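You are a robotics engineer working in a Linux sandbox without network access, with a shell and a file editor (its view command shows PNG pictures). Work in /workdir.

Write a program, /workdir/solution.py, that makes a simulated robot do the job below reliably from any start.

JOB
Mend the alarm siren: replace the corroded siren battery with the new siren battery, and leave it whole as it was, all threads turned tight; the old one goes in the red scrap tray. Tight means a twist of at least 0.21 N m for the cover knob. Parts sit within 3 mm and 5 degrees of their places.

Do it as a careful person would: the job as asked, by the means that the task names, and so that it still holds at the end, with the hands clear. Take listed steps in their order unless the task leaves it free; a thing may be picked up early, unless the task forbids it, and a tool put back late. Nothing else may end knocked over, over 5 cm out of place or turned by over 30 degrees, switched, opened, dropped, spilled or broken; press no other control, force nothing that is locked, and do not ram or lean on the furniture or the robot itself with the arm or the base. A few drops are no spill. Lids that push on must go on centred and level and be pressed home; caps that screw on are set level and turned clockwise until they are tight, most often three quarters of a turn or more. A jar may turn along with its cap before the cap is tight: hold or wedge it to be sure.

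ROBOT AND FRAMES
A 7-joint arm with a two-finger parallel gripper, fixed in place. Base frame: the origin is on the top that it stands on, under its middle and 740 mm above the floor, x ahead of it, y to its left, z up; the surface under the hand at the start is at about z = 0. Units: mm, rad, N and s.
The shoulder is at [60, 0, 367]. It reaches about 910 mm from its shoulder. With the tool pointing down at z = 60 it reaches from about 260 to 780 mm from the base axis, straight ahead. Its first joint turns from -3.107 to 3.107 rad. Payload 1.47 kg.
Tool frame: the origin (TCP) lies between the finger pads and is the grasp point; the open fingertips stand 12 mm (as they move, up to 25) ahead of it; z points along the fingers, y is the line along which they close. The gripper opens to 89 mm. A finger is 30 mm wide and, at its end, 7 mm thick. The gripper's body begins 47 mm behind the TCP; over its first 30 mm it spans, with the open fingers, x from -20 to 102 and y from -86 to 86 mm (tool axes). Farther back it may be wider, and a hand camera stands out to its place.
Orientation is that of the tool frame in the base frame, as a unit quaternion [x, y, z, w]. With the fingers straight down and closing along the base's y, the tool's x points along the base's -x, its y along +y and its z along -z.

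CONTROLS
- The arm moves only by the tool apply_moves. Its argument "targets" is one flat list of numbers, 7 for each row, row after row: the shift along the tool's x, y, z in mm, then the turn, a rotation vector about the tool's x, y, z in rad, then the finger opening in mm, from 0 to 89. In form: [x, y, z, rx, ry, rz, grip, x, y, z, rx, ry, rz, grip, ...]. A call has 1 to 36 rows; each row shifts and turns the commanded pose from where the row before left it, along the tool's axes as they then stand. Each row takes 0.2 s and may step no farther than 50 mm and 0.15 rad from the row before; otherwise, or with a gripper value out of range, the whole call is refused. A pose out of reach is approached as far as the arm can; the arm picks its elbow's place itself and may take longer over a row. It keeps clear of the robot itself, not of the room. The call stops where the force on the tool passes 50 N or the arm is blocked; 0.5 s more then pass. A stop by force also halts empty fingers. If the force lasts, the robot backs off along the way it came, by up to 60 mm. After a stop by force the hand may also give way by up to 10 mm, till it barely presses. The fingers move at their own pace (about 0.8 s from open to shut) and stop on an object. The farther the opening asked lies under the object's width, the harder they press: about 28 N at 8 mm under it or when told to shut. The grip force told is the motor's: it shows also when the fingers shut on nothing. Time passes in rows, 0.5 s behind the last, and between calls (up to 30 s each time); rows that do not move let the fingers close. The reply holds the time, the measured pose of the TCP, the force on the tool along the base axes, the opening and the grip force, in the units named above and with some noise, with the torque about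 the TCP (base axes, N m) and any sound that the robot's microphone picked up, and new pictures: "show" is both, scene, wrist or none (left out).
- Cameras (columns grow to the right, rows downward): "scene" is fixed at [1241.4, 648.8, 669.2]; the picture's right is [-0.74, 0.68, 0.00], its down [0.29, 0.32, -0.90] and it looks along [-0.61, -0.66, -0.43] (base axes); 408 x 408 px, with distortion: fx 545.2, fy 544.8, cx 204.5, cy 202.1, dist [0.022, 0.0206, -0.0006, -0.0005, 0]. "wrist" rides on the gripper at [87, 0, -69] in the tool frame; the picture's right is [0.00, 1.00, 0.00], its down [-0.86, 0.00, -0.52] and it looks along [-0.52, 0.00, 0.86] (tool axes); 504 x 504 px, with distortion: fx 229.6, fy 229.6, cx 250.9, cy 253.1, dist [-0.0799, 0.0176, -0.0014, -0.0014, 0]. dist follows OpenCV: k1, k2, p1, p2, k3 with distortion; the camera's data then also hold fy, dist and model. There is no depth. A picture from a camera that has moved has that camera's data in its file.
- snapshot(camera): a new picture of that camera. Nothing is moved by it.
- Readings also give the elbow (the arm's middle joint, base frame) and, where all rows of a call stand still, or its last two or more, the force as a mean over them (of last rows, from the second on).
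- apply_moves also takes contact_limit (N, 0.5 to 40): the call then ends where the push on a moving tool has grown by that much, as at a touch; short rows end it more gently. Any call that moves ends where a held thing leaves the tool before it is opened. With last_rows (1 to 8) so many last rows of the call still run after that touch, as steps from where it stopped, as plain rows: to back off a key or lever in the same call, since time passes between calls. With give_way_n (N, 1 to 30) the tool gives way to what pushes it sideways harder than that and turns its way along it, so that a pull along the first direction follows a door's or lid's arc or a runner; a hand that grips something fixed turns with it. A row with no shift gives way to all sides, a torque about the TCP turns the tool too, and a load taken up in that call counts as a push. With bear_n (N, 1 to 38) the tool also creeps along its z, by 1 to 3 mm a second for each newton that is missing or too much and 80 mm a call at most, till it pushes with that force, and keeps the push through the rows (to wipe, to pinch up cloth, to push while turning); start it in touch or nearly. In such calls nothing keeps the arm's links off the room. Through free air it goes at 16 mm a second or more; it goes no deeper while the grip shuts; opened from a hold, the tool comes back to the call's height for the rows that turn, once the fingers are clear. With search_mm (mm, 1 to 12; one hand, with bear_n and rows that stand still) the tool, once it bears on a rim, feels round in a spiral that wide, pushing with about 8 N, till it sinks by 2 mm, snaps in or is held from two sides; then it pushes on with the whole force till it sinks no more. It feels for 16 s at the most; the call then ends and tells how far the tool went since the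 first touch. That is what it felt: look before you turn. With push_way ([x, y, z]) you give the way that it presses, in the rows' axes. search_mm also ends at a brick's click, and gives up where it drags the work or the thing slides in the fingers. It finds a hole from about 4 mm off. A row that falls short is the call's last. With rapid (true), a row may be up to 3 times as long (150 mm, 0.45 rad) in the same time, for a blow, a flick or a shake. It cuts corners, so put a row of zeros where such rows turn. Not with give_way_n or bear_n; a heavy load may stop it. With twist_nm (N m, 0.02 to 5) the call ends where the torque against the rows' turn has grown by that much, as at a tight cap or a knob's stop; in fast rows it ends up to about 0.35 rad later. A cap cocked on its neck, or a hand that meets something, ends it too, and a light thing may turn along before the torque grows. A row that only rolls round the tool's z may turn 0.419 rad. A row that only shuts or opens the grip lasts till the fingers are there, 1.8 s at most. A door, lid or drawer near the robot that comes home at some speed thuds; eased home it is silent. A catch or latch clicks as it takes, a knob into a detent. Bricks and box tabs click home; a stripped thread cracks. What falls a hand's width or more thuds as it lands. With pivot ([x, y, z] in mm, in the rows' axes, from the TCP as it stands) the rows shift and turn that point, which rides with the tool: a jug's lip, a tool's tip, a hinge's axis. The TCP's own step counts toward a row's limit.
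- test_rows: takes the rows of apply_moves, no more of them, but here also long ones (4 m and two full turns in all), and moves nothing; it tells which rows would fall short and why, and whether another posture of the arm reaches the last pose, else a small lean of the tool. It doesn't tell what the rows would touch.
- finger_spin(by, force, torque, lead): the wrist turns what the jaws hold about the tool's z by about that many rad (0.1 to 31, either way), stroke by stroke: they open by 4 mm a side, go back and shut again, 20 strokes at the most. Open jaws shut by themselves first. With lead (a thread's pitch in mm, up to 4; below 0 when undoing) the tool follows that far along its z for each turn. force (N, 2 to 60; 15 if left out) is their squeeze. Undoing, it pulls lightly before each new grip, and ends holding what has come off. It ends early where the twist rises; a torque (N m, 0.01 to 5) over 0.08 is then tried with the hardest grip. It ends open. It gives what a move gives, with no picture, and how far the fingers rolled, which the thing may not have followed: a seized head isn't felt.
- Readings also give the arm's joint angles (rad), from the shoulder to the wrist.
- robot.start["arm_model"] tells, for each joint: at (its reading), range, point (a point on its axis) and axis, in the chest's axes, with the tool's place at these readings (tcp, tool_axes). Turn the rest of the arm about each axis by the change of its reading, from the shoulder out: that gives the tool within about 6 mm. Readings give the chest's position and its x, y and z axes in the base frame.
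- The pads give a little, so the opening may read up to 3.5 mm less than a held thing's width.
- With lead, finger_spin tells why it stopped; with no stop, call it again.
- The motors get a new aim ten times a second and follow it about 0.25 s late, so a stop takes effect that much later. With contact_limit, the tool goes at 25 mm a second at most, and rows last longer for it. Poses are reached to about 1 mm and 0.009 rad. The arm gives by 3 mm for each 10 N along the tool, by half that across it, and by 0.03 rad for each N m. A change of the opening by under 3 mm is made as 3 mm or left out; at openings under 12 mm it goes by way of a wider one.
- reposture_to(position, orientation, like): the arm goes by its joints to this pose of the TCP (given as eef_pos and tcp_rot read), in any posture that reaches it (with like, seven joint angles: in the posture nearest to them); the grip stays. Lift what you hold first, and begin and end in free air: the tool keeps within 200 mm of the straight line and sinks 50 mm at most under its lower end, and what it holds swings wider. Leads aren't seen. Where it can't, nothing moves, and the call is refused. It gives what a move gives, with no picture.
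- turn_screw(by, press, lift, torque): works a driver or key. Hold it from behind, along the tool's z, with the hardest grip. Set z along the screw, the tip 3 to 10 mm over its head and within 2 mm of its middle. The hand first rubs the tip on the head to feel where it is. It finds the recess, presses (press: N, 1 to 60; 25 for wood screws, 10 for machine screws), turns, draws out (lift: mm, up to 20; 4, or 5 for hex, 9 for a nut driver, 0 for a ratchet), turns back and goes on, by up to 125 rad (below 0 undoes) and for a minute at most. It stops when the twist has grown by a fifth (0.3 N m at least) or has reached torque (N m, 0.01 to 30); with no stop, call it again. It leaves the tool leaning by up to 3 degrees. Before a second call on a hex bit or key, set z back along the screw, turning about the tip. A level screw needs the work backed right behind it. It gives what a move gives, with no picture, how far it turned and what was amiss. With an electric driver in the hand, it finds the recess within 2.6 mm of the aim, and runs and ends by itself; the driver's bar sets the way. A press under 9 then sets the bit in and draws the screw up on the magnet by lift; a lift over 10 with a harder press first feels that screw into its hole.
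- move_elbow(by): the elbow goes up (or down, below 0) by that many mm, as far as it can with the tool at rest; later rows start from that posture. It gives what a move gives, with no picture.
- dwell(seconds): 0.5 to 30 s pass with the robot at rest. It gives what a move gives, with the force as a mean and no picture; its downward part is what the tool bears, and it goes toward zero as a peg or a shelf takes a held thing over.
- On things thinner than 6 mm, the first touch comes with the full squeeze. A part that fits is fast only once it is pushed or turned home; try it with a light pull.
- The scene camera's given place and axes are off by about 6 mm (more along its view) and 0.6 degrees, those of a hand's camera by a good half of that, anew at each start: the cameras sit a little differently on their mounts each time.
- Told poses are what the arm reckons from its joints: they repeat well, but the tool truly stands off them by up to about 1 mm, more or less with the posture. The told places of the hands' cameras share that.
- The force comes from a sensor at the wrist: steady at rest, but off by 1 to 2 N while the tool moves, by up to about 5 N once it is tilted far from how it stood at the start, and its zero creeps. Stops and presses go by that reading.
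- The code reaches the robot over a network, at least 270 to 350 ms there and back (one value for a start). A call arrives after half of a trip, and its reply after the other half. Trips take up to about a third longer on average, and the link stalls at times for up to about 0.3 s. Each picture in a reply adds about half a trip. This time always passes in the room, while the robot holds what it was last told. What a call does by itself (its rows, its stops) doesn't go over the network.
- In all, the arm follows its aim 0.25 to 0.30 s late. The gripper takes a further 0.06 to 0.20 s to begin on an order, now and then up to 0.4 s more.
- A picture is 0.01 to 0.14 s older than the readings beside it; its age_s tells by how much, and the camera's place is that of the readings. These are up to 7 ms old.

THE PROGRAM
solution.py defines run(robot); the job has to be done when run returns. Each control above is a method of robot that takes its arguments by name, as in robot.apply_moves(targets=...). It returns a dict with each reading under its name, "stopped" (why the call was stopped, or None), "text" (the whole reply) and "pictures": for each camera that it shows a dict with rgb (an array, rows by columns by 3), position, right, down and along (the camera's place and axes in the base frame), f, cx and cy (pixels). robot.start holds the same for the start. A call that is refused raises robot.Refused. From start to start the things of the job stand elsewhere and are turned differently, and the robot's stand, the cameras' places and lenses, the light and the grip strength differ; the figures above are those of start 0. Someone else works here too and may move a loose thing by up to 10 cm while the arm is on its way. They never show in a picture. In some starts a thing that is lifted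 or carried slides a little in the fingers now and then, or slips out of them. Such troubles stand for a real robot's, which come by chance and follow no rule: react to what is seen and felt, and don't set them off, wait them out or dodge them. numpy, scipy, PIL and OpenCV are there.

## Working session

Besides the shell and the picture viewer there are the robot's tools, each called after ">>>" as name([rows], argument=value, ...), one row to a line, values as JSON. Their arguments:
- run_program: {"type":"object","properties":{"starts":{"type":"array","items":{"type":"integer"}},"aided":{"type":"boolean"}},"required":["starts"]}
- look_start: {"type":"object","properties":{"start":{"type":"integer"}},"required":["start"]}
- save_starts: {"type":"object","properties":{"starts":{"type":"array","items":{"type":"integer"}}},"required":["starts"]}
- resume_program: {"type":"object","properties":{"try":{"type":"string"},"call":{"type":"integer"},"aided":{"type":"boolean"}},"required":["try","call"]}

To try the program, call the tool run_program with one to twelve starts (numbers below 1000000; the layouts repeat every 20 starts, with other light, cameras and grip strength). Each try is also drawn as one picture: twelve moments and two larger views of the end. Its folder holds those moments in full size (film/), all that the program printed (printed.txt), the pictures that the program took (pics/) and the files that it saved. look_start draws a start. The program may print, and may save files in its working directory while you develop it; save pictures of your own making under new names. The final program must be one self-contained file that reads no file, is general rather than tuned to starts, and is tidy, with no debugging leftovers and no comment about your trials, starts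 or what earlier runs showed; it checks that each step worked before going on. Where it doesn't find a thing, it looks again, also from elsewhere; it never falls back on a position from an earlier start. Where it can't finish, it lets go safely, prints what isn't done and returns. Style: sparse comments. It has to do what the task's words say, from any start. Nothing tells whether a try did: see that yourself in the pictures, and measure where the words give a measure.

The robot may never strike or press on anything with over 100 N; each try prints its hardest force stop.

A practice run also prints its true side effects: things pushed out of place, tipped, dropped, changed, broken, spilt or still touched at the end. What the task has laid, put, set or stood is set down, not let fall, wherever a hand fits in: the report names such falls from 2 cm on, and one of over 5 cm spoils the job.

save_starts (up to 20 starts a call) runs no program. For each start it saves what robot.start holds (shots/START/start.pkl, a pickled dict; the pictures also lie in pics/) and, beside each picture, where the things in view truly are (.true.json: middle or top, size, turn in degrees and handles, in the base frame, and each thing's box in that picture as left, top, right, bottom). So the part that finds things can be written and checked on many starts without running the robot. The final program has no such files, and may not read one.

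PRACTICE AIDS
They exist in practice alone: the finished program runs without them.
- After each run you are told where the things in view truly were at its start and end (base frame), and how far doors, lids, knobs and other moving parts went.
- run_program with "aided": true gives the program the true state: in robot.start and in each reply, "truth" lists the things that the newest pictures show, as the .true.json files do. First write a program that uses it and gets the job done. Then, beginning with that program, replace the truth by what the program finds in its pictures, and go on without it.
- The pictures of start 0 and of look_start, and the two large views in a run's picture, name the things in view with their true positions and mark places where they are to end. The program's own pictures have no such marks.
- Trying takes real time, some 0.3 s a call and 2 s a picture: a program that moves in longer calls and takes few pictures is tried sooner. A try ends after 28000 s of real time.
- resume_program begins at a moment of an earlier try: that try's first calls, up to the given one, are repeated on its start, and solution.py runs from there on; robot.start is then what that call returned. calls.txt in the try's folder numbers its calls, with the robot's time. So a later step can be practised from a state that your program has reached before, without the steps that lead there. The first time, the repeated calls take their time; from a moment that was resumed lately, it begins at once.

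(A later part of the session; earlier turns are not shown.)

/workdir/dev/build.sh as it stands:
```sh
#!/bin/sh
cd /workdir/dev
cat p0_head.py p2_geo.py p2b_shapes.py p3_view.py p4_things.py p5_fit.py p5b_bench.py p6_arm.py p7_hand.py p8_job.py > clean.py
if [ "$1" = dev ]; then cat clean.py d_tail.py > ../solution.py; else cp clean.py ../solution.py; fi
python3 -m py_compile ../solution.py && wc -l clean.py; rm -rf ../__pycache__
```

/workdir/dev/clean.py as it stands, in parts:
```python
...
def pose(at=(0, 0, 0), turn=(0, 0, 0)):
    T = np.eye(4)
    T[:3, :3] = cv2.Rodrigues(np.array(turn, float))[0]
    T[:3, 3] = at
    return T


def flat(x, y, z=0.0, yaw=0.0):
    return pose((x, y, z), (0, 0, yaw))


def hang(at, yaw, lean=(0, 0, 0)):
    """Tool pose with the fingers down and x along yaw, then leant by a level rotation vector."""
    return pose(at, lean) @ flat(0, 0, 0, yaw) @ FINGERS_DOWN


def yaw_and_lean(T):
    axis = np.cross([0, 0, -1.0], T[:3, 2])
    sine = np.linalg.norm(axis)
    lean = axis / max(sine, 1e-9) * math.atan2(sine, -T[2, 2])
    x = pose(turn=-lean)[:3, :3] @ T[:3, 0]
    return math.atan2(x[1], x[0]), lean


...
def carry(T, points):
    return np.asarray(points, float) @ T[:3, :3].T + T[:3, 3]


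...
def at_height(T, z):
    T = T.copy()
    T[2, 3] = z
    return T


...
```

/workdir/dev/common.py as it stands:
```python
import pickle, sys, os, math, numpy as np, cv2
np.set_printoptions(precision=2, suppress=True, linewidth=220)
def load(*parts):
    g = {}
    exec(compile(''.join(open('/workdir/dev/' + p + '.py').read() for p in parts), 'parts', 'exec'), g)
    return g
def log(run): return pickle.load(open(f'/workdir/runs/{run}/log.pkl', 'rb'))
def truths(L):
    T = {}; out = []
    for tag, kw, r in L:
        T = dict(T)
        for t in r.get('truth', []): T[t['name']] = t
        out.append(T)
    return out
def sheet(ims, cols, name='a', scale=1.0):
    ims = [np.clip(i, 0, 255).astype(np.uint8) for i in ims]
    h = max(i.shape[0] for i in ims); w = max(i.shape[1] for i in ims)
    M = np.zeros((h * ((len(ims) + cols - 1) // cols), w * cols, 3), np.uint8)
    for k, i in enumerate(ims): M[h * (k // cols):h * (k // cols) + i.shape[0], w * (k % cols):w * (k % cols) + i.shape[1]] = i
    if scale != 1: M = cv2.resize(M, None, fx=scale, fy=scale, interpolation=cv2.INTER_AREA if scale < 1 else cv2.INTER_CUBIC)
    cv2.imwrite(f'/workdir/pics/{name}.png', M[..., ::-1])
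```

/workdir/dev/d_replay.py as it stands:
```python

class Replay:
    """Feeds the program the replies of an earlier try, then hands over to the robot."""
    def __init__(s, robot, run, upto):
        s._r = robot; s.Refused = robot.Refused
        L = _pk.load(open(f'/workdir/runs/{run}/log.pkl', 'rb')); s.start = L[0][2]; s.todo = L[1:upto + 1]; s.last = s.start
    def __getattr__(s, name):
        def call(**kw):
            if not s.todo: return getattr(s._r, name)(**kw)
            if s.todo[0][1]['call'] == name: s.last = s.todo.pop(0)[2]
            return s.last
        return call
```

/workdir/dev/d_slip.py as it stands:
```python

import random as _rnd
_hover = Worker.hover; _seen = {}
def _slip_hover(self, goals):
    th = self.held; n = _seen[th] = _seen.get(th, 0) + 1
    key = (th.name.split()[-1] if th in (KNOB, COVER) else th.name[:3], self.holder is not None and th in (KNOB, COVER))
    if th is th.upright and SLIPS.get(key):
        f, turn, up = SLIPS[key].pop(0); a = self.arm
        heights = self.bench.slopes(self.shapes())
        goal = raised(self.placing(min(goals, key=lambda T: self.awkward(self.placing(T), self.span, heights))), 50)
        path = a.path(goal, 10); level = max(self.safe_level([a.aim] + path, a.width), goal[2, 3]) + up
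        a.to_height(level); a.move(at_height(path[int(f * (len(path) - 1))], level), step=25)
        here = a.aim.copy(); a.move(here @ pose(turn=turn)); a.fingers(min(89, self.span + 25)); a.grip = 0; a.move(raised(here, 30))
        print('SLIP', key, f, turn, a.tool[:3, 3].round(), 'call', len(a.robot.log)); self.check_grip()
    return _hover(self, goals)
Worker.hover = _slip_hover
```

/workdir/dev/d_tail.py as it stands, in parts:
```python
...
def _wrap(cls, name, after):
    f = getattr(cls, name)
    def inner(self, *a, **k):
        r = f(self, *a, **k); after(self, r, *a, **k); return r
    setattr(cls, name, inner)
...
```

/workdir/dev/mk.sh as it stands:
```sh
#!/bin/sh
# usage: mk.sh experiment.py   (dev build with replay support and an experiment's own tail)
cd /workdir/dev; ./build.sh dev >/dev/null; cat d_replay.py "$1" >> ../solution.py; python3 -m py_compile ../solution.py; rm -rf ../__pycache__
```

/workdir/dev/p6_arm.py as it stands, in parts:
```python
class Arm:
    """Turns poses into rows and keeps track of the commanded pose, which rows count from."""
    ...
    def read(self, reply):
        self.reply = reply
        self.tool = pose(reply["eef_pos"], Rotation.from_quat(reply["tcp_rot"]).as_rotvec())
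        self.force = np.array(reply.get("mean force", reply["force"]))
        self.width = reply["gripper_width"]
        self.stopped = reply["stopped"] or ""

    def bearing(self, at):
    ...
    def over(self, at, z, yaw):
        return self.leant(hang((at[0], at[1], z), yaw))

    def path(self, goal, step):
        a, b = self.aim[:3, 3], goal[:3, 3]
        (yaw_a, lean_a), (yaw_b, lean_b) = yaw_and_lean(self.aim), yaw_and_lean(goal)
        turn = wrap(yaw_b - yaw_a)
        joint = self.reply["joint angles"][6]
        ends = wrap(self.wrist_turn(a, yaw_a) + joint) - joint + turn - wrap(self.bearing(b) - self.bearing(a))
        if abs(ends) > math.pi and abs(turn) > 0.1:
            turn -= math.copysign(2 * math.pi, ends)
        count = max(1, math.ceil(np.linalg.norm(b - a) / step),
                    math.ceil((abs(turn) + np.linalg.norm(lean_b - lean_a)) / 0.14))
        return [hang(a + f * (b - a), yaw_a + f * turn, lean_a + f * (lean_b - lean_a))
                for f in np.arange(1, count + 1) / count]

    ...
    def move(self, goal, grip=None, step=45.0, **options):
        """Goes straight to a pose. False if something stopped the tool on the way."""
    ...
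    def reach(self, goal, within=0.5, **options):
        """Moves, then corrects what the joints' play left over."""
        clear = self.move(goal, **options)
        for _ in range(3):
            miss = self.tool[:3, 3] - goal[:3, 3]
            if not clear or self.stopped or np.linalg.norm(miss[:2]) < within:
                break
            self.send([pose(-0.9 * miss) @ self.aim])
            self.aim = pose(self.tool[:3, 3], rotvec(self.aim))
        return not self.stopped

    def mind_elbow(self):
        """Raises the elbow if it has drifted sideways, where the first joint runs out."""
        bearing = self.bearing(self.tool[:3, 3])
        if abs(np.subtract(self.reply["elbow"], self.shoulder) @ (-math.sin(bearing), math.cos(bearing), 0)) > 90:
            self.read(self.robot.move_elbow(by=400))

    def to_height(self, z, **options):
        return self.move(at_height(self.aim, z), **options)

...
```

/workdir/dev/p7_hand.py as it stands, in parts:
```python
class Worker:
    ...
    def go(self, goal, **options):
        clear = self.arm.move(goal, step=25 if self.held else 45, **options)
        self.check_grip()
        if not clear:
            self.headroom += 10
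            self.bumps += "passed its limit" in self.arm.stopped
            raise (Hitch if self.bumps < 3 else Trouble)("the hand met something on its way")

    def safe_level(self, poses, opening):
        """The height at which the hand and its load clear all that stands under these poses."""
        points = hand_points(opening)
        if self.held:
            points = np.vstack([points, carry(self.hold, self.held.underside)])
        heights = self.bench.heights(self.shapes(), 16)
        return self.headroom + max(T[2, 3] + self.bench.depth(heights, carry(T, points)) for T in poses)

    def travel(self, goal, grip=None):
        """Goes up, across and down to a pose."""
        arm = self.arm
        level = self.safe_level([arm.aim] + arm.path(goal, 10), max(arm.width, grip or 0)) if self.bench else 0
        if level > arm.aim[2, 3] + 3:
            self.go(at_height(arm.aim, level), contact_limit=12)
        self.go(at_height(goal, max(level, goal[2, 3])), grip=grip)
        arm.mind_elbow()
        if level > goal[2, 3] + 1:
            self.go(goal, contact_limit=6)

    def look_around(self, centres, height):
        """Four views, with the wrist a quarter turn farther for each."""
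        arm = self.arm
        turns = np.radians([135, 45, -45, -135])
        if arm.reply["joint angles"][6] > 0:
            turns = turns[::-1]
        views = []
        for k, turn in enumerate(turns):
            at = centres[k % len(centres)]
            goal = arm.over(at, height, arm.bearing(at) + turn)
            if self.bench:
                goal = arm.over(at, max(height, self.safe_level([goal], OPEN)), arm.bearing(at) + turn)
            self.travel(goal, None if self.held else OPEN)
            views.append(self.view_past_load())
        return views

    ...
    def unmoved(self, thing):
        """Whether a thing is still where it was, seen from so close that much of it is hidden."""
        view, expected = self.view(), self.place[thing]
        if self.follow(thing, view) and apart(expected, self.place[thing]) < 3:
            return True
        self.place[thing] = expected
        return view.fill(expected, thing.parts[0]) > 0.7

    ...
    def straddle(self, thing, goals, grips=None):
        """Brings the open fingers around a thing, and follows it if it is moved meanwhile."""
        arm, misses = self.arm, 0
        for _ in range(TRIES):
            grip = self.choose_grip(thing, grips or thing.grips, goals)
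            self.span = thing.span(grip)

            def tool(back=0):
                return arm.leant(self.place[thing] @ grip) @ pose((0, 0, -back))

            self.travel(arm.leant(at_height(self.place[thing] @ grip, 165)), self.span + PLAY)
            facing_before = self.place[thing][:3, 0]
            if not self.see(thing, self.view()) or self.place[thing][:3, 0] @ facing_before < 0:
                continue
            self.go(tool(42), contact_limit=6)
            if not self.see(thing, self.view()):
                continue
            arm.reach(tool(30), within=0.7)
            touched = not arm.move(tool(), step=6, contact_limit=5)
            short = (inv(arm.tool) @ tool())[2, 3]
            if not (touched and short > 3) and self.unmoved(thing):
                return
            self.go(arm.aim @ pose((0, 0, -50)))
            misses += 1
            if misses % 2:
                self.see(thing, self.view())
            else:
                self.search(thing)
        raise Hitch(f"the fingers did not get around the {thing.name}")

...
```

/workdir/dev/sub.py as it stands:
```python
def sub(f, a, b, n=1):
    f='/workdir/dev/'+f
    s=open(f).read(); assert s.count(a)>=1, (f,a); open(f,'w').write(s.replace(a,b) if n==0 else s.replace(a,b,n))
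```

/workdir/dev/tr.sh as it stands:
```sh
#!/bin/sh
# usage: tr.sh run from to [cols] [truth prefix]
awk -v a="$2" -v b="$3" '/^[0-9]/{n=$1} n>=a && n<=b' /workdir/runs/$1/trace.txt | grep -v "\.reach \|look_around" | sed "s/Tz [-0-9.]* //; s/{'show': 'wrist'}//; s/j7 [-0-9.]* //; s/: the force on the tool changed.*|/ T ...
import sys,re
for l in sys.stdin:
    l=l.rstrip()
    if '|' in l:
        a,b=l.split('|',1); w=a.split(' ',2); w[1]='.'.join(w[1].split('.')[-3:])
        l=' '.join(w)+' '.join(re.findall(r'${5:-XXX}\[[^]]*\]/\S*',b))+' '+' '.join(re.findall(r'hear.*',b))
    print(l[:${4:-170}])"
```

>>> run_program(starts=[303,309,317,306], aided=true)

```text
start 303: the program ran to its end; ended at 424 s after 115 calls; force stops 0; side effects: none; picture: runs/031_start303/film.png
truly, at the start (base frame, mm): new siren battery middle [186.0, 508.0, 22.0], turned 137.0 degrees; siren cover middle [310.0, 350.0, 59.0], turned -90.0 degrees; cover knob middle [310.0, 288.0, 85.0], turned -90.0 degrees; scrap top [257.0, 648.0, 4.0], turned 60.0 degrees
truly, at the end (base frame, mm): new siren battery middle [186.0, 508.0, 22.0], turned 137.0 degrees; siren cover middle [310.0, 350.0, 59.0], turned -90.0 degrees; cover knob middle [19.0, 542.0, 15.0], turned -176.0 degrees; scrap top [257.0, 648.0, 4.0], turned 60.0 degrees; red scrap tray middle [257.0, 648.0, 15.0], turned 60.0 degrees
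SLIP ('knob', False) 0.34487729550901597 (0.12340755921183191, 0.08092146132985209, 0) [232. 391. 178.] call 36
   FOUND cover knob posture 2 (22.7 371.3 0.0 y1.2 t0.0) ([23.0, 372.0, 9.0], -144.0, 180)
Trying again: the cover knob has tipped over.
   FOUND cover knob posture 2 (24.2 441.2 0.0 y-18.7 t0.0)
   FOUND cover knob posture 1 (18.7 541.6 0.0 y92.8 t0.0) ([19.0, 542.0, 15.0], -176.0, 90)
Traceback (most recent call last):
  File "solution.py", line 1306, in run
    try: _run(r)
         ~~~~^^^
  File "solution.py", line 1345, in _run
    job.repeat(lambda: job.park(KNOB))
    ~~~~~~~~~~^^^^^^^^^^^^^^^^^^^^^^^^
  File "solution.py", line 1051, in repeat
    self.stand_up(thing)
    ~~~~~~~~~~~~~^^^^^^^
  File "solution.py", line 1034, in stand_up
    self.tip_up(self.lying(thing))
    ~~~~~~~~~~~^^^^^^^^^^^^^^^^^^^
  File "solution.py", line 1025, in tip_up
    self.take(lying, [spot], [lying.tipping_grip])
    ~~~~~~~~~^^^^^^^^^^^^^^^^^^^^^^^^^^^^^^^^^^^^^
  File "solution.py", line 893, in take
    self.straddle(thing, goals, grips)
    ~~~~~~~~~~~~~^^^^^^^^^^^^^^^^^^^^^
  File "solution.py", line 877, in straddle
    arm.reach(tool(30), within=0.7)
    ~~~~~~~~~^^^^^^^^^^^^^^^^^^^^^^
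  File "solution.py", line 681, in reach
    self.send([pose(-0.9 * miss) @ self.aim])
    ~~~~~~~~~^^^^^^^^^^^^^^^^^^^^^^^^^^^^^^^^
  File "solution.py", line 650, in send
    self.read(self.robot.apply_moves(targets=[float(v) for v in rows], **options))
              ~~~~~~~~~~~~~~~~~~~~~~^^^^^^^^^^^^^^^^^^^^^^^^^^^^^^^^^^^^^^^^^^^^^
  File "solution.py", line 1272, in call
    rep = f(**kw)
Refused: row 1 steps farther than a row can; nothing moved

start 309: the program ran to its end; ended at 336 s after 78 calls; force stops 0; side effects: sr knob is still touched; picture: runs/031_start309/film.png
truly, at the start (base frame, mm): new siren battery middle [544.0, -295.0, 22.0], turned -112.0 degrees; siren cover middle [350.0, -310.0, 59.0], turned 180.0 degrees; cover knob middle [288.0, -310.0, 85.0], turned 180.0 degrees; scrap top [690.0, -310.0, 4.0], turned 180.0 degrees
truly, at the end (base frame, mm): new siren battery middle [544.0, -295.0, 22.0], turned -112.0 degrees; siren cover middle [350.0, -310.0, 59.0], turned 180.0 degrees; cover knob middle [130.0, -401.0, 45.0], turned -151.0 degrees; scrap top [690.0, -310.0, 4.0], turned 180.0 degrees; leaflet middle [331.0, -596.0, 133.0], turned 175.0 degrees
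SLIP ('knob', False) 0.7272058600428595 (0.0435488953380605, 0.06193144073553339, 0) [ 176. -326.  165.] call 38
   FOUND cover knob posture 1 (164.1 -378.9 0.0 y-36.1 t0.0) ([165.0, -379.0, 15.0], -126.0, 90)
Trying again: the cover knob has tipped over.
Traceback (most recent call last):
  File "solution.py", line 1306, in run
    try: _run(r)
         ~~~~^^^
  File "solution.py", line 1345, in _run
    job.repeat(lambda: job.park(KNOB))
    ~~~~~~~~~~^^^^^^^^^^^^^^^^^^^^^^^^
  File "solution.py", line 1051, in repeat
    self.stand_up(thing)
    ~~~~~~~~~~~~~^^^^^^^
  File "solution.py", line 1034, in stand_up
    self.tip_up(self.lying(thing))
    ~~~~~~~~~~~^^^^^^^^^^^^^^^^^^^
  File "solution.py", line 1020, in tip_up
    self.lower(self.hover(goals))
    ~~~~~~~~~~^^^^^^^^^^^^^^^^^^^
  File "solution.py", line 1285, in inner
    r = f(self, *a, **k); after(self, r, *a, **k); return r
  File "solution.py", line 957, in lower
    arm.reach(raised(self.placing(goal), 22))
    ~~~~~~~~~^^^^^^^^^^^^^^^^^^^^^^^^^^^^^^^^
  File "solution.py", line 681, in reach
    self.send([pose(-0.9 * miss) @ self.aim])
    ~~~~~~~~~^^^^^^^^^^^^^^^^^^^^^^^^^^^^^^^^
  File "solution.py", line 650, in send
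    self.read(self.robot.apply_moves(targets=[float(v) for v in rows], **options))
              ~~~~~~~~~~~~~~~~~~~~~~^^^^^^^^^^^^^^^^^^^^^^^^^^^^^^^^^^^^^^^^^^^^^
  File "solution.py", line 1272, in call
    rep = f(**kw)
Refused: row 1 steps farther than a row can; nothing moved

start 317: the program ran to its end; ended at 1252 s after 497 calls; force stops 0; side effects: none; picture: runs/031_start317/film.png
truly, at the start (base frame, mm): new siren battery middle [524.0, -197.0, 22.0], turned -1.0 degrees; siren cover middle [350.0, -260.0, 59.0], turned 180.0 degrees; cover knob middle [288.0, -260.0, 85.0], turned 180.0 degrees; scrap top [690.0, -260.0, 4.0], turned 180.0 degrees; leaflet middle [336.0, -527.0, 133.0], turned -165.0 degrees
truly, at the end (base frame, mm): new siren battery middle [524.0, -197.0, 22.0], turned -1.0 degrees; siren cover middle [350.0, -260.0, 59.0], turned 180.0 degrees; cover knob middle [136.0, -332.0, 9.0], turned 55.0 degrees; scrap top [690.0, -260.0, 4.0], turned 180.0 degrees; leaflet middle [336.0, -527.0, 133.0], turned -165.0 degrees
SLIP ('knob', False) 0.4789699843150573 (-0.1271221779046047, 0.027123432518770474, 0) [ 215. -296.  165.] call 38
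   FOUND cover knob posture 2 (159.5 -310.1 0.0 y-1.5 t0.0) ([160.0, -309.0, 9.0], -55.0, 180)
Trying again: the cover knob has tipped over.
   FOUND cover knob posture 2 (72.5 -440.8 0.0 y-18.2 t0.0) ([73.0, -440.0, 9.0], -59.0, 180)
   FOUND cover knob posture 1 (38.3 -534.8 0.0 y-107.3 t0.0) ([39.0, -534.0, 15.0], -18.0, 90)
   FOUND cover knob posture 1 (9.0 -504.3 0.0 y-118.1 t0.0) ([10.0, -504.0, 15.0], -29.0, 90)
   FOUND cover knob posture 0 (-38.3 -588.4 0.0 y32.6 t0.0) ([-37.0, -588.0, 9.0], -6.0, 0)
parked (135.6 -332.6 0.0 y0.1 t0.0) [([136.0, -332.0, 9.0], 0)] call 187
SLIP ('knob', False) 0.45123592470497187 (-0.0002747179424036905, -0.028572635119212347, 0) [ 135. -332.  151.] call 201
   FOUND cover knob posture 2 (-15.3 -198.4 0.0 y-5.9 t0.0)
Trying again: the cover knob has tipped over.
   FOUND cover knob posture 2 (-72.8 -424.7 0.0 y4.1 t0.0)
   FOUND cover knob posture 0 (-103.1 -502.9 0.0 y18.1 t0.0) ([-102.0, -503.0, 9.0], 179.0, 0)
Trying again: the cover knob has tipped over.
parked (135.4 -331.7 0.0 y-29.9 t0.0) [([136.0, -331.0, 9.0], 0)] call 289
SLIP ('knob', False) 0.6378022451581871 (0.04604275048981005, -0.08592654654330502, 0) [ 136. -332.  152.] call 302
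   FOUND cover knob posture 2 (186.9 -352.4 0.0 y-0.5 t0.0) ([187.0, -352.0, 9.0], -52.0, 180)
Trying again: the cover knob has tipped over.
   FOUND cover knob posture 2 (72.1 -440.6 0.0 y14.0 t0.0) ([73.0, -440.0, 9.0], -42.0, 180)
   FOUND cover knob posture 2 (66.8 -449.7 0.0 y-14.2 t0.0) ([68.0, -449.0, 9.0], -40.0, 180)
Trying again: the cover knob slipped out of the fingers.
   FOUND cover knob posture 1 (34.1 -533.6 0.0 y-110.3 t0.0) ([35.0, -533.0, 15.0], -21.0, 90)
   FOUND cover knob posture 1 (8.4 -504.5 0.0 y-118.4 t0.0) ([9.0, -504.0, 15.0], -29.0, 90)
   FOUND cover knob posture 0 (-37.9 -588.2 0.0 y2.5 t0.0) ([-37.0, -588.0, 9.0], -6.0, 0)
   FOUND cover knob posture 0 (79.3 -418.5 0.0 y4.9 t0.0) ([80.0, -418.0, 9.0], 45.0, 0)
Trying again: the cover knob slipped out of the fingers.
parked (136.0 -332.3 0.0 y0.1 t0.0) [([136.0, -332.0, 9.0], 0)] call 498

start 306: the program ran to its end; ended at 710 s after 254 calls; force stops 0; side effects: none; picture: runs/031_start306/film.png
truly, at the start (base frame, mm): new siren battery middle [665.0, -356.0, 22.0], turned 137.0 degrees; siren cover middle [450.0, -310.0, 59.0], turned 180.0 degrees; cover knob middle [388.0, -310.0, 85.0], turned -180.0 degrees; scrap top [790.0, -310.0, 4.0], turned -180.0 degrees
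truly, at the end (base frame, mm): new siren battery middle [665.0, -356.0, 22.0], turned 137.0 degrees; siren cover middle [450.0, -310.0, 59.0], turned 180.0 degrees; cover knob middle [236.0, -293.0, 9.0], turned -93.0 degrees; scrap top [790.0, -310.0, 4.0], turned -180.0 degrees; leaflet middle [377.0, -561.0, 133.0], turned 179.0 degrees
SLIP ('knob', False) 0.6688093341388737 (-0.132912567325227, -0.1403679574846623, 0) [ 287. -299.  164.] call 41
   FOUND cover knob posture 0 (200.1 -303.6 0.0 y-3.2 t0.0) ([200.0, -304.0, 9.0], -87.0, 0)
Trying again: the cover knob slipped out of the fingers.
parked (236.4 -292.1 0.0 y30.0 t0.0) [([236.0, -292.0, 9.0], 0)] call 77
SLIP ('knob', False) 0.5268565127755627 (0.05011389563583446, -0.011531670760743878, 0) [ 236. -292.  151.] call 90
   FOUND cover knob posture 0 (237.2 -290.9 0.0 y0.1 t0.0) ([236.0, -290.0, 9.0], -83.0, 0)
Trying again: the cover knob slipped out of the fingers.
parked (236.2 -292.3 0.0 y30.0 t0.0) [([235.0, -292.0, 9.0], 0)] call 117
SLIP ('knob', False) 0.6591231039335241 (0.046424999069320044, 0.13126271115863117, 0) [ 236. -292.  151.] call 132
   FOUND cover knob posture 2 (267.1 -434.4 0.0 y-0.6 t0.0)
Trying again: the cover knob has tipped over.
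   FOUND cover knob posture 2 (73.3 -440.4 0.0 y0.0 t0.0)
   FOUND cover knob posture 1 (38.7 -535.7 0.0 y-110.4 t0.0) ([39.0, -535.0, 15.0], -21.0, 90)
   FOUND cover knob posture 0 (-1.6 -619.8 0.0 y-27.7 t0.0) ([-2.0, -620.0, 9.0], -91.0, 0)
parked (236.5 -293.0 0.0 y-0.0 t0.0) [([236.0, -293.0, 9.0], 0)] call 255
```

```bash
cd /workdir/dev; ./tr.sh 031_start303 96 116 170 cov | grep -v follow | cut -c1-170; echo; ./tr.sh 031_start309 58 79 170 cov | grep -v follow | cut -c1-170; python3 - <<'E'
from common import *
for run in ('031_start303','031_start309'):
    L=log(run)
    for i in range(len(L)-8,len(L)):
        t,k,r=L[i]; print(run[-3:],i,t[-22:],len(k.get('targets',[]))//7,r['joint angles'],r['elbow'],[l[-130:] for l in r['text'].split('\n') if 'out of reach' in l])
E
```

```text
97 tip_up.lower.check_hold t385 [17.7, 519.1, 48.2] yaw94.3 [-0.074, 0.837] F [0.4, 1.7, -0.6] w 30.5 cov[16, 543, 37]/-171/95 
 hold cover knob [ 8.1 0. 31.4] yaw0.0 [-0.471 -0. ] m0.95 (15.1 549.8 38.0 y90.7 t85.3)
98 tip_up.lower t389 [17.8, 518.8, 27.0] yaw94.2 [-0.075, 0.84] F [0.7, 2.0, -0.1] w 30.5 {cl4} stopped in row 13 TOUCH  
 lowered cover knob gap1.6 off0.1
99 tip_up.release.fingers t390 [17.8, 518.8, 27.0] yaw94.2 [-0.075, 0.839] F [0.5, 1.9, -0.7] w 52.1  
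100 tip_up.release.go t393 [21.4, 481.3, 51.6] yaw94.3 [-0.072, 0.836] F [0.5, 1.7, -0.7] w 52.1  
 FOUND cover knob posture 1 (18.7 541.6 0.0 y92.8 t0.0) ([19.0, 542.0, 15.0], -176.0, 90)
110 straddle.travel.go t419 [15.1, 549.9, 129.5] yaw-14.9 [0.004, -0.089] F [-0.3, -0.4, -0.2] w 52.1  
111 tip_up.take.straddle t420 [15.2, 549.9, 129.5] yaw-15.0 [0.004, -0.089] F [-0.3, -0.4, -0.3] w 52.1 cov[19, 542, 15]/-176/90 
112 take.straddle.go t422 [15.3, 548.4, 127.3] yaw-9.4 [0.006, -0.099] F [-0.2, -0.3, -0.3] w 52.1 {cl6}  
113 tip_up.take.straddle t423 [15.2, 548.6, 127.5] yaw-9.4 [0.006, -0.097] F [0.0, -0.5, 0.0] w 52.1 cov[19, 542, 15]/-176/90 

 FOUND cover knob posture 1 (164.1 -378.9 0.0 y-36.1 t0.0) ([165.0, -379.0, 15.0], -126.0, 90)
62 straddle.travel.go t311 [163.4, -379.0, 165.4] yaw-36.6 [-0.005, -0.003] F [-0.1, 0.5, -0.1] w 52.1  
63 straddle.travel.mind_elbow t313 [163.9, -379.1, 164.9] yaw-36.4 [-0.004, -0.001] F [0.0, 0.5, -0.1] w 52.1 {'by': 400}  
64 tip_up.take.straddle t314 [163.7, -379.2, 165.0] yaw-36.4 [-0.004, -0.001] F [0.1, 0.4, -0.1] w 52.1 cov[165, -379, 15]/-126/90 
65 take.straddle.go t319 [164.4, -379.2, 71.8] yaw-35.5 [-0.003, -0.001] F [-0.1, 0.3, 0.4] w 52.1 {cl6}  
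66 tip_up.take.straddle t320 [164.4, -379.1, 71.7] yaw-35.6 [-0.003, -0.001] F [-0.2, 0.2, 0.2] w 52.1 cov[165, -379, 15]/-126/90 
69 tip_up.take.straddle t324 [165.6, -378.6, 29.9] yaw-35.5 [-0.003, -0.001] F [-0.1, 0.2, 0.0] w 52.1 {cl5}  
70 take.straddle.unmoved t325 [165.5, -378.6, 30.1] yaw-35.6 [-0.003, -0.001] F [-0.4, 0.1, 0.1] w 52.1 cov[165, -379, 15]/-126/90 
71 tip_up.take.fingers t327 [165.4, -378.6, 30.1] yaw-35.3 [-0.003, -0.001] F [-0.1, 0.4, 0.4] w 29.4  
72 hover.travel.go t329 [165.5, -378.3, 50.1] yaw-35.3 [-0.003, -0.001] F [0.0, 0.2, -0.2] w 29.4 {cl12}  
73 hover.travel.go t330 [132.3, -402.0, 59.9] yaw-59.1 [0.004, -0.0] F [-0.1, 0.3, -0.1] w 29.4  
74 hover.travel.mind_elbow t332 [132.5, -401.9, 59.8] yaw-59.1 [0.004, -0.0] F [-0.3, 0.4, 0.0] w 29.4 {'by': 400}  
75 _slip_hover.hover.check_hold t333 [132.5, -401.9, 59.7] yaw-59.1 [0.004, -0.0] F [0.0, 0.3, 0.0] w 29.4 cov[132, -401, 44]/-149/90 
 hold cover knob [-1. 0. 30.1] yaw0.0 [-0.001 -0. ] m0.70 (132.1 -401.0 29.6 y-59.1 t0.3)
76 tip_up.lower.go t334 [131.4, -402.1, 60.5] yaw-60.1 [0.004, -0.0] F [-0.2, 0.2, 0.0] w 29.4 {cl6}  
303 107 _around.view_past_load 1 [1.353, 1.225, 0.815, 0.965, 2.33, -1.229, -1.967] [85.2, 289.0, 433.0] []
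303 108 .look_around.travel.go 12 [1.45, 1.152, 0.532, 0.951, 2.609, -1.15, -0.511] [68.1, 287.2, 444.9] []
303 109 _around.view_past_load 1 [1.45, 1.152, 0.532, 0.949, 2.609, -1.152, -0.513] [68.1, 287.2, 444.9] []
303 110 ake.straddle.travel.go 21 [1.541, 1.405, 0.677, 0.457, 2.478, -1.466, -1.056] [36.1, 297.0, 374.9] ['out of reach, approached as far as the arm can: row 5 (row 5: the arm is stretched; short by 2.0 mm and 0.105 rad)']
303 111 p.tip_up.take.straddle 1 [1.541, 1.405, 0.677, 0.459, 2.478, -1.466, -1.054] [36.1, 297.0, 374.9] []
303 112 ip_up.take.straddle.go 17 [1.424, 1.522, 1.389, 0.572, 1.784, -1.606, -0.99] [51.9, 298.0, 372.1] ['f reach, approached as far as the arm can: row 2 (row 2: joint 6 at its end (1 is at the shoulder); short by 4.0 mm and 0.087 rad)']
303 113 p.tip_up.take.straddle 1 [1.421, 1.52, 1.386, 0.581, 1.787, -1.604, -0.984] [53.1, 298.0, 372.0] []
303 114 up.take.straddle.reach 16 [1.422, 1.525, 1.389, 0.569, 1.789, -1.606, -1.021] [52.0, 298.0, 371.0] ['f reach, approached as far as the arm can: row 1 (row 1: joint 6 at its end (1 is at the shoulder); short by 4.0 mm and 0.087 rad)']
309 70 .take.straddle.unmoved 1 [-3.058, -1.372, 1.901, 2.353, 1.66, 1.196, -1.634] [354.0, -25.0, 407.9] []
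309 71 up.tip_up.take.fingers 1 [-3.06, -1.372, 1.901, 2.353, 1.66, 1.197, -1.639] [354.0, -25.0, 407.9] []
309 72 _hover.hover.travel.go 1 [-3.037, -1.346, 1.848, 2.374, 1.609, 1.215, -1.628] [353.1, -20.0, 418.0] []
309 73 _hover.hover.travel.go 10 [-3.061, -2.021, 1.614, 2.353, 1.934, 1.855, -1.197] [326.1, -31.0, 238.1] ['ach, approached as far as the arm can: row 4 (row 4: joint 1, 2 at its end (1 is at the shoulder); short by 14.0 mm and 0.122 rad)']
309 74 over.travel.mind_elbow 0 [-3.06, -2.019, 1.616, 2.353, 1.932, 1.854, -1.197] [326.1, -31.0, 238.1] ['out of reach, approached as far as the arm can: row 1']
309 75 hover.hover.check_hold 1 [-3.06, -2.019, 1.616, 2.353, 1.932, 1.854, -1.197] [326.1, -31.0, 238.1] []
309 76 and_up.tip_up.lower.go 7 [-3.063, -2.016, 1.614, 2.353, 1.929, 1.852, -1.183] [326.9, -32.1, 239.0] ['ach, approached as far as the arm can: row 1 (row 1: joint 1, 2 at its end (1 is at the shoulder); short by 13.0 mm and 0.122 rad)']
309 77 _up.tip_up.lower.reach 7 [-3.063, -2.016, 1.614, 2.353, 1.927, 1.848, -1.173] [326.9, -32.1, 239.0] ['ach, approached as far as the arm can: row 1 (row 1: joint 1, 2 at its end (1 is at the shoulder); short by 13.0 mm and 0.122 rad)']
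```

```bash
cd /workdir/dev; python3 - <<'E'
from sub import sub
sub('p6_arm.py','''        self.width = reply["gripper_width"]
''','''        self.width = reply["gripper_width"]
        self.joints = reply["joint angles"]
''')
sub('p6_arm.py','''        joint = self.reply["joint angles"][6]
''','''        joint = self.joints[6]
''')
sub('p6_arm.py','''            if not clear or self.stopped or np.linalg.norm(miss[:2]) < within:''','''            if not clear or self.stopped or np.linalg.norm(miss[:2]) < within or np.linalg.norm(miss) > 10:''')
sub('p6_arm.py','''    def to_height(self, z''','''    def twisted(self, limit):
        """Whether the shoulder or the wrist has rolled over, which leaves the joints little room."""
        return abs(self.joints[0]) > 2.9 or max(abs(self.joints[2]), abs(self.joints[4])) > limit

    def untwist(self):
        """Goes back to the usual posture, high up where the upper arm stands upright."""
        bearing = self.bearing(self.tool[:3, 3])
        rest = hang(carry(flat(*self.shoulder, bearing), (460, 0, 0)), bearing)
        if self.to_height(rest[2, 3]) and self.move(rest):
            try:
                self.read(self.robot.reposture_to(position=rest[:3, 3].tolist(), like=[bearing, 0, 0, 2, 0, 1.1, 0],
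                                                  orientation=Rotation.from_matrix(rest[:3, :3]).as_quat().tolist()))
            except self.robot.Refused:
                return
            self.aim = self.tool.copy()

    def to_height(self, z''')
sub('p7_hand.py','''    def travel(self, goal, grip=None):
        """Goes up, across and down to a pose."""
        arm = self.arm
        level = self.safe_level([arm.aim] + arm.path(goal, 10), max(arm.width, grip or 0)) if self.bench else 0
        if level > arm.aim[2, 3] + 3:
            self.go(at_height(arm.aim, level), contact_limit=12)
        self.go(at_height(goal, max(level, goal[2, 3])), grip=grip)
        arm.mind_elbow()
        if level > goal[2, 3] + 1:
            self.go(goal, contact_limit=6)
''','''    def cross(self, goal, grip):
        """Goes up and across to a pose, or to a safe height over it."""
        arm = self.arm
        level = self.safe_level([arm.aim] + arm.path(goal, 10), max(arm.width, grip or 0)) if self.bench else 0
        if level > arm.aim[2, 3] + 3:
            self.go(at_height(arm.aim, level), contact_limit=12)
        self.go(at_height(goal, max(level, goal[2, 3])), grip=grip)
        arm.mind_elbow()

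    def travel(self, goal, grip=None):
        arm = self.arm
        if arm.joints[5] < 0:
            # A wrist that is bent back would roll over if it turned before it was straight.
            self.cross(arm.over(arm.aim[:3, 3], arm.aim[2, 3], yaw_and_lean(arm.aim)[0]), None)
        self.cross(goal, grip)
        if arm.twisted(2.9 if self.held else 1.6):
            arm.untwist()
            self.cross(goal, grip)
        if arm.aim[2, 3] > goal[2, 3] + 1.5:
            self.go(goal, contact_limit=6)
''')
sub('p7_hand.py','''        if arm.reply["joint angles"][6] > 0:''','''        if arm.joints[6] > 0:''')
sub('p7_hand.py','''            if not (touched and short > 3) and self.unmoved(thing):''','''            if short < (3 if touched else 8) and self.unmoved(thing):''')
E
cat > e13.py <<'E'
def _run(robot):
    a = Arm(robot); a.grip = a.width
    print('before', a.joints, a.tool[:3, 3], a.twisted(1.6))
    a.untwist()
    print('after', a.joints, a.tool[:3, 3], a.reply['text'][:60], a.reply['text'][-200:])
E
./mk.sh e13.py; grep -n "" ../runs/031_start309/calls.txt | sed -n '70,80p' | cut -c1-60;  grep -n "" ../runs/031_start303/calls.txt | tail -4 | cut -c1-60; python3 -c "
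import pickle; print(pickle.load(open('/workdir/shots/0/start.pkl','rb')).keys())"
```

```text
70:70 325.3 s apply_moves
71:71 327.1 s apply_moves
72:72 328.8 s apply_moves
73:73 330.5 s apply_moves
74:74 331.8 s move_elbow
75:75 332.9 s apply_moves
76:76 334.4 s apply_moves
77:77 335.4 s apply_moves
111:111 419.8 s apply_moves
112:112 421.5 s apply_moves
113:113 422.6 s apply_moves
114:114 424.0 s apply_moves
dict_keys(['stopped', 'text', 'time_s', 'eef_pos', 'tcp_rot', 'force', 'torque', 'gripper_width', 'finger_force', 'joint angles', 'elbow', 'chest position', 'chest axes', 'pictures', 'arm_model'])
```

```bash
cd /workdir/dev; cat > e13.py <<'E'
def _run(robot):
    robot.start.setdefault('arm_model', _pk.load(open('/workdir/shots/0/start.pkl', 'rb'))['arm_model'])
    a = Arm(robot); a.grip = a.width
    print('before', a.joints, a.tool[:3, 3], a.twisted(1.6))
    f = robot._r.reposture_to
    def rp(**k):
        print('at rest', a.joints, a.tool[:3, 3])
        try: return f(**k)
        except Exception as e: print('refused', e); raise
    robot.reposture_to = rp
    a.untwist()
    print('after', a.joints, a.tool[:3, 3], a.reply['text'][:60], a.reply['text'][-200:])
E
./mk.sh e13.py
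```

```text
(no output)
```

>>> resume_program(try="031_start309", call=76)

```text
start 309: the program ran to its end; ended at 341 s after 3 calls; force stops 0; side effects: none; picture: runs/032_start309/film.png
truly, at the start (base frame, mm): new siren battery middle [544.0, -295.0, 22.0], turned -112.0 degrees; siren cover middle [350.0, -310.0, 59.0], turned 180.0 degrees; cover knob middle [288.0, -310.0, 85.0], turned 180.0 degrees; scrap top [690.0, -310.0, 4.0], turned 180.0 degrees
truly, at the end (base frame, mm): new siren battery middle [544.0, -295.0, 22.0], turned -112.0 degrees; siren cover middle [350.0, -310.0, 59.0], turned 180.0 degrees; cover knob middle [123.0, -357.0, 9.0], turned -127.0 degrees; scrap top [690.0, -310.0, 4.0], turned 180.0 degrees; leaflet middle [331.0, -596.0, 133.0], turned 175.0 degrees
before [-3.063, -2.016, 1.614, 2.353, 1.929, 1.852, -1.183] [ 131.5 -401.9   60.5] True
at rest [-3.061, -2.011, 1.592, 2.36, 1.902, 1.859, -1.185] [ 131.7 -400.6   69.6]
after [-1.401, -0.054, 0.003, 1.986, 0.003, 1.208, -0.005] [ 140.5 -453.8  367. ] time_s: 340.6
eef_pos: [140.5, -453.8, 367.0]
tcp_rot: [0.76 e: 0.0
joint angles: [-1.401, -0.054, 0.003, 1.986, 0.003, 1.208, -0.005]
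elbow: [66.0, -35.9, 662.0]
chest position: [0.1, -0.2, 367.0]
chest axes: [[1.0, 0.0, 0.0], [0.0, 1.0, 0.0], [0.0, 0.0, 1.0]]
```

>>> resume_program(try="031_start303", call=113)

```text
start 303: the program ran to its end; ended at 434 s after 3 calls; force stops 0; side effects: none; picture: runs/033_start303/film.png
truly, at the start (base frame, mm): new siren battery middle [186.0, 508.0, 22.0], turned 137.0 degrees; siren cover middle [310.0, 350.0, 59.0], turned -90.0 degrees; cover knob middle [310.0, 288.0, 85.0], turned -90.0 degrees; scrap top [257.0, 648.0, 4.0], turned 60.0 degrees
truly, at the end (base frame, mm): new siren battery middle [186.0, 508.0, 22.0], turned 137.0 degrees; siren cover middle [310.0, 350.0, 59.0], turned -90.0 degrees; cover knob middle [19.0, 542.0, 15.0], turned -176.0 degrees; scrap top [257.0, 648.0, 4.0], turned 60.0 degrees
before [1.421, 1.52, 1.386, 0.581, 1.787, -1.604, -0.984] [ 15.3 548.5 127.6] True
at rest [0.977, 0.864, 1.405, 1.33, 2.295, -1.609, -2.539] [ 22.4 458.6 367. ]
after [1.48, -0.056, 0.166, 1.99, 0.012, 1.208, -0.01] [ 22.9 458.6 367. ] time_s: 433.5
eef_pos: [22.9, 458.6, 367.0]
tcp_rot: [0.677, _force: 0.1
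joint angles: [1.48, -0.056, 0.166, 1.99, 0.012, 1.208, -0.01]
elbow: [55.1, 35.9, 661.9]
chest position: [0.1, -0.1, 367.1]
chest axes: [[1.0, 0.0, 0.0], [0.0, 1.0, 0.0], [0.0, 0.0, 1.0]]
```

```bash
cd /workdir/dev; cat > e12.py <<'E'
PICS = 220
SLIPS = {}
_whole = _run
def _run(robot):
    rnd = _rnd.Random(int(abs(robot.start['eef_pos'][0]) * 10) + SEED)
    def slip(lo=0.0, hi=1.0): return [(rnd.uniform(lo, hi), (rnd.uniform(-.08, .08), rnd.uniform(-.08, .08), 0), 0)]
    SLIPS[('new', False)] = slip(0.6, 1.0)
    SLIPS[('knob', rnd.random() < 0.5)] = slip()
    if rnd.random() < 0.5: SLIPS[('cor', False)] = slip()
    else: SLIPS[('cover', True)] = slip(0.5, 1.0)
    _whole(robot)
_wrap(Arm, 'untwist', lambda s, r: print('untwist', s.joints))
SEED = 1
E
cat d_slip.py e12.py > e12x.py; ./mk.sh e12x.py
```

```text
(no output)
```

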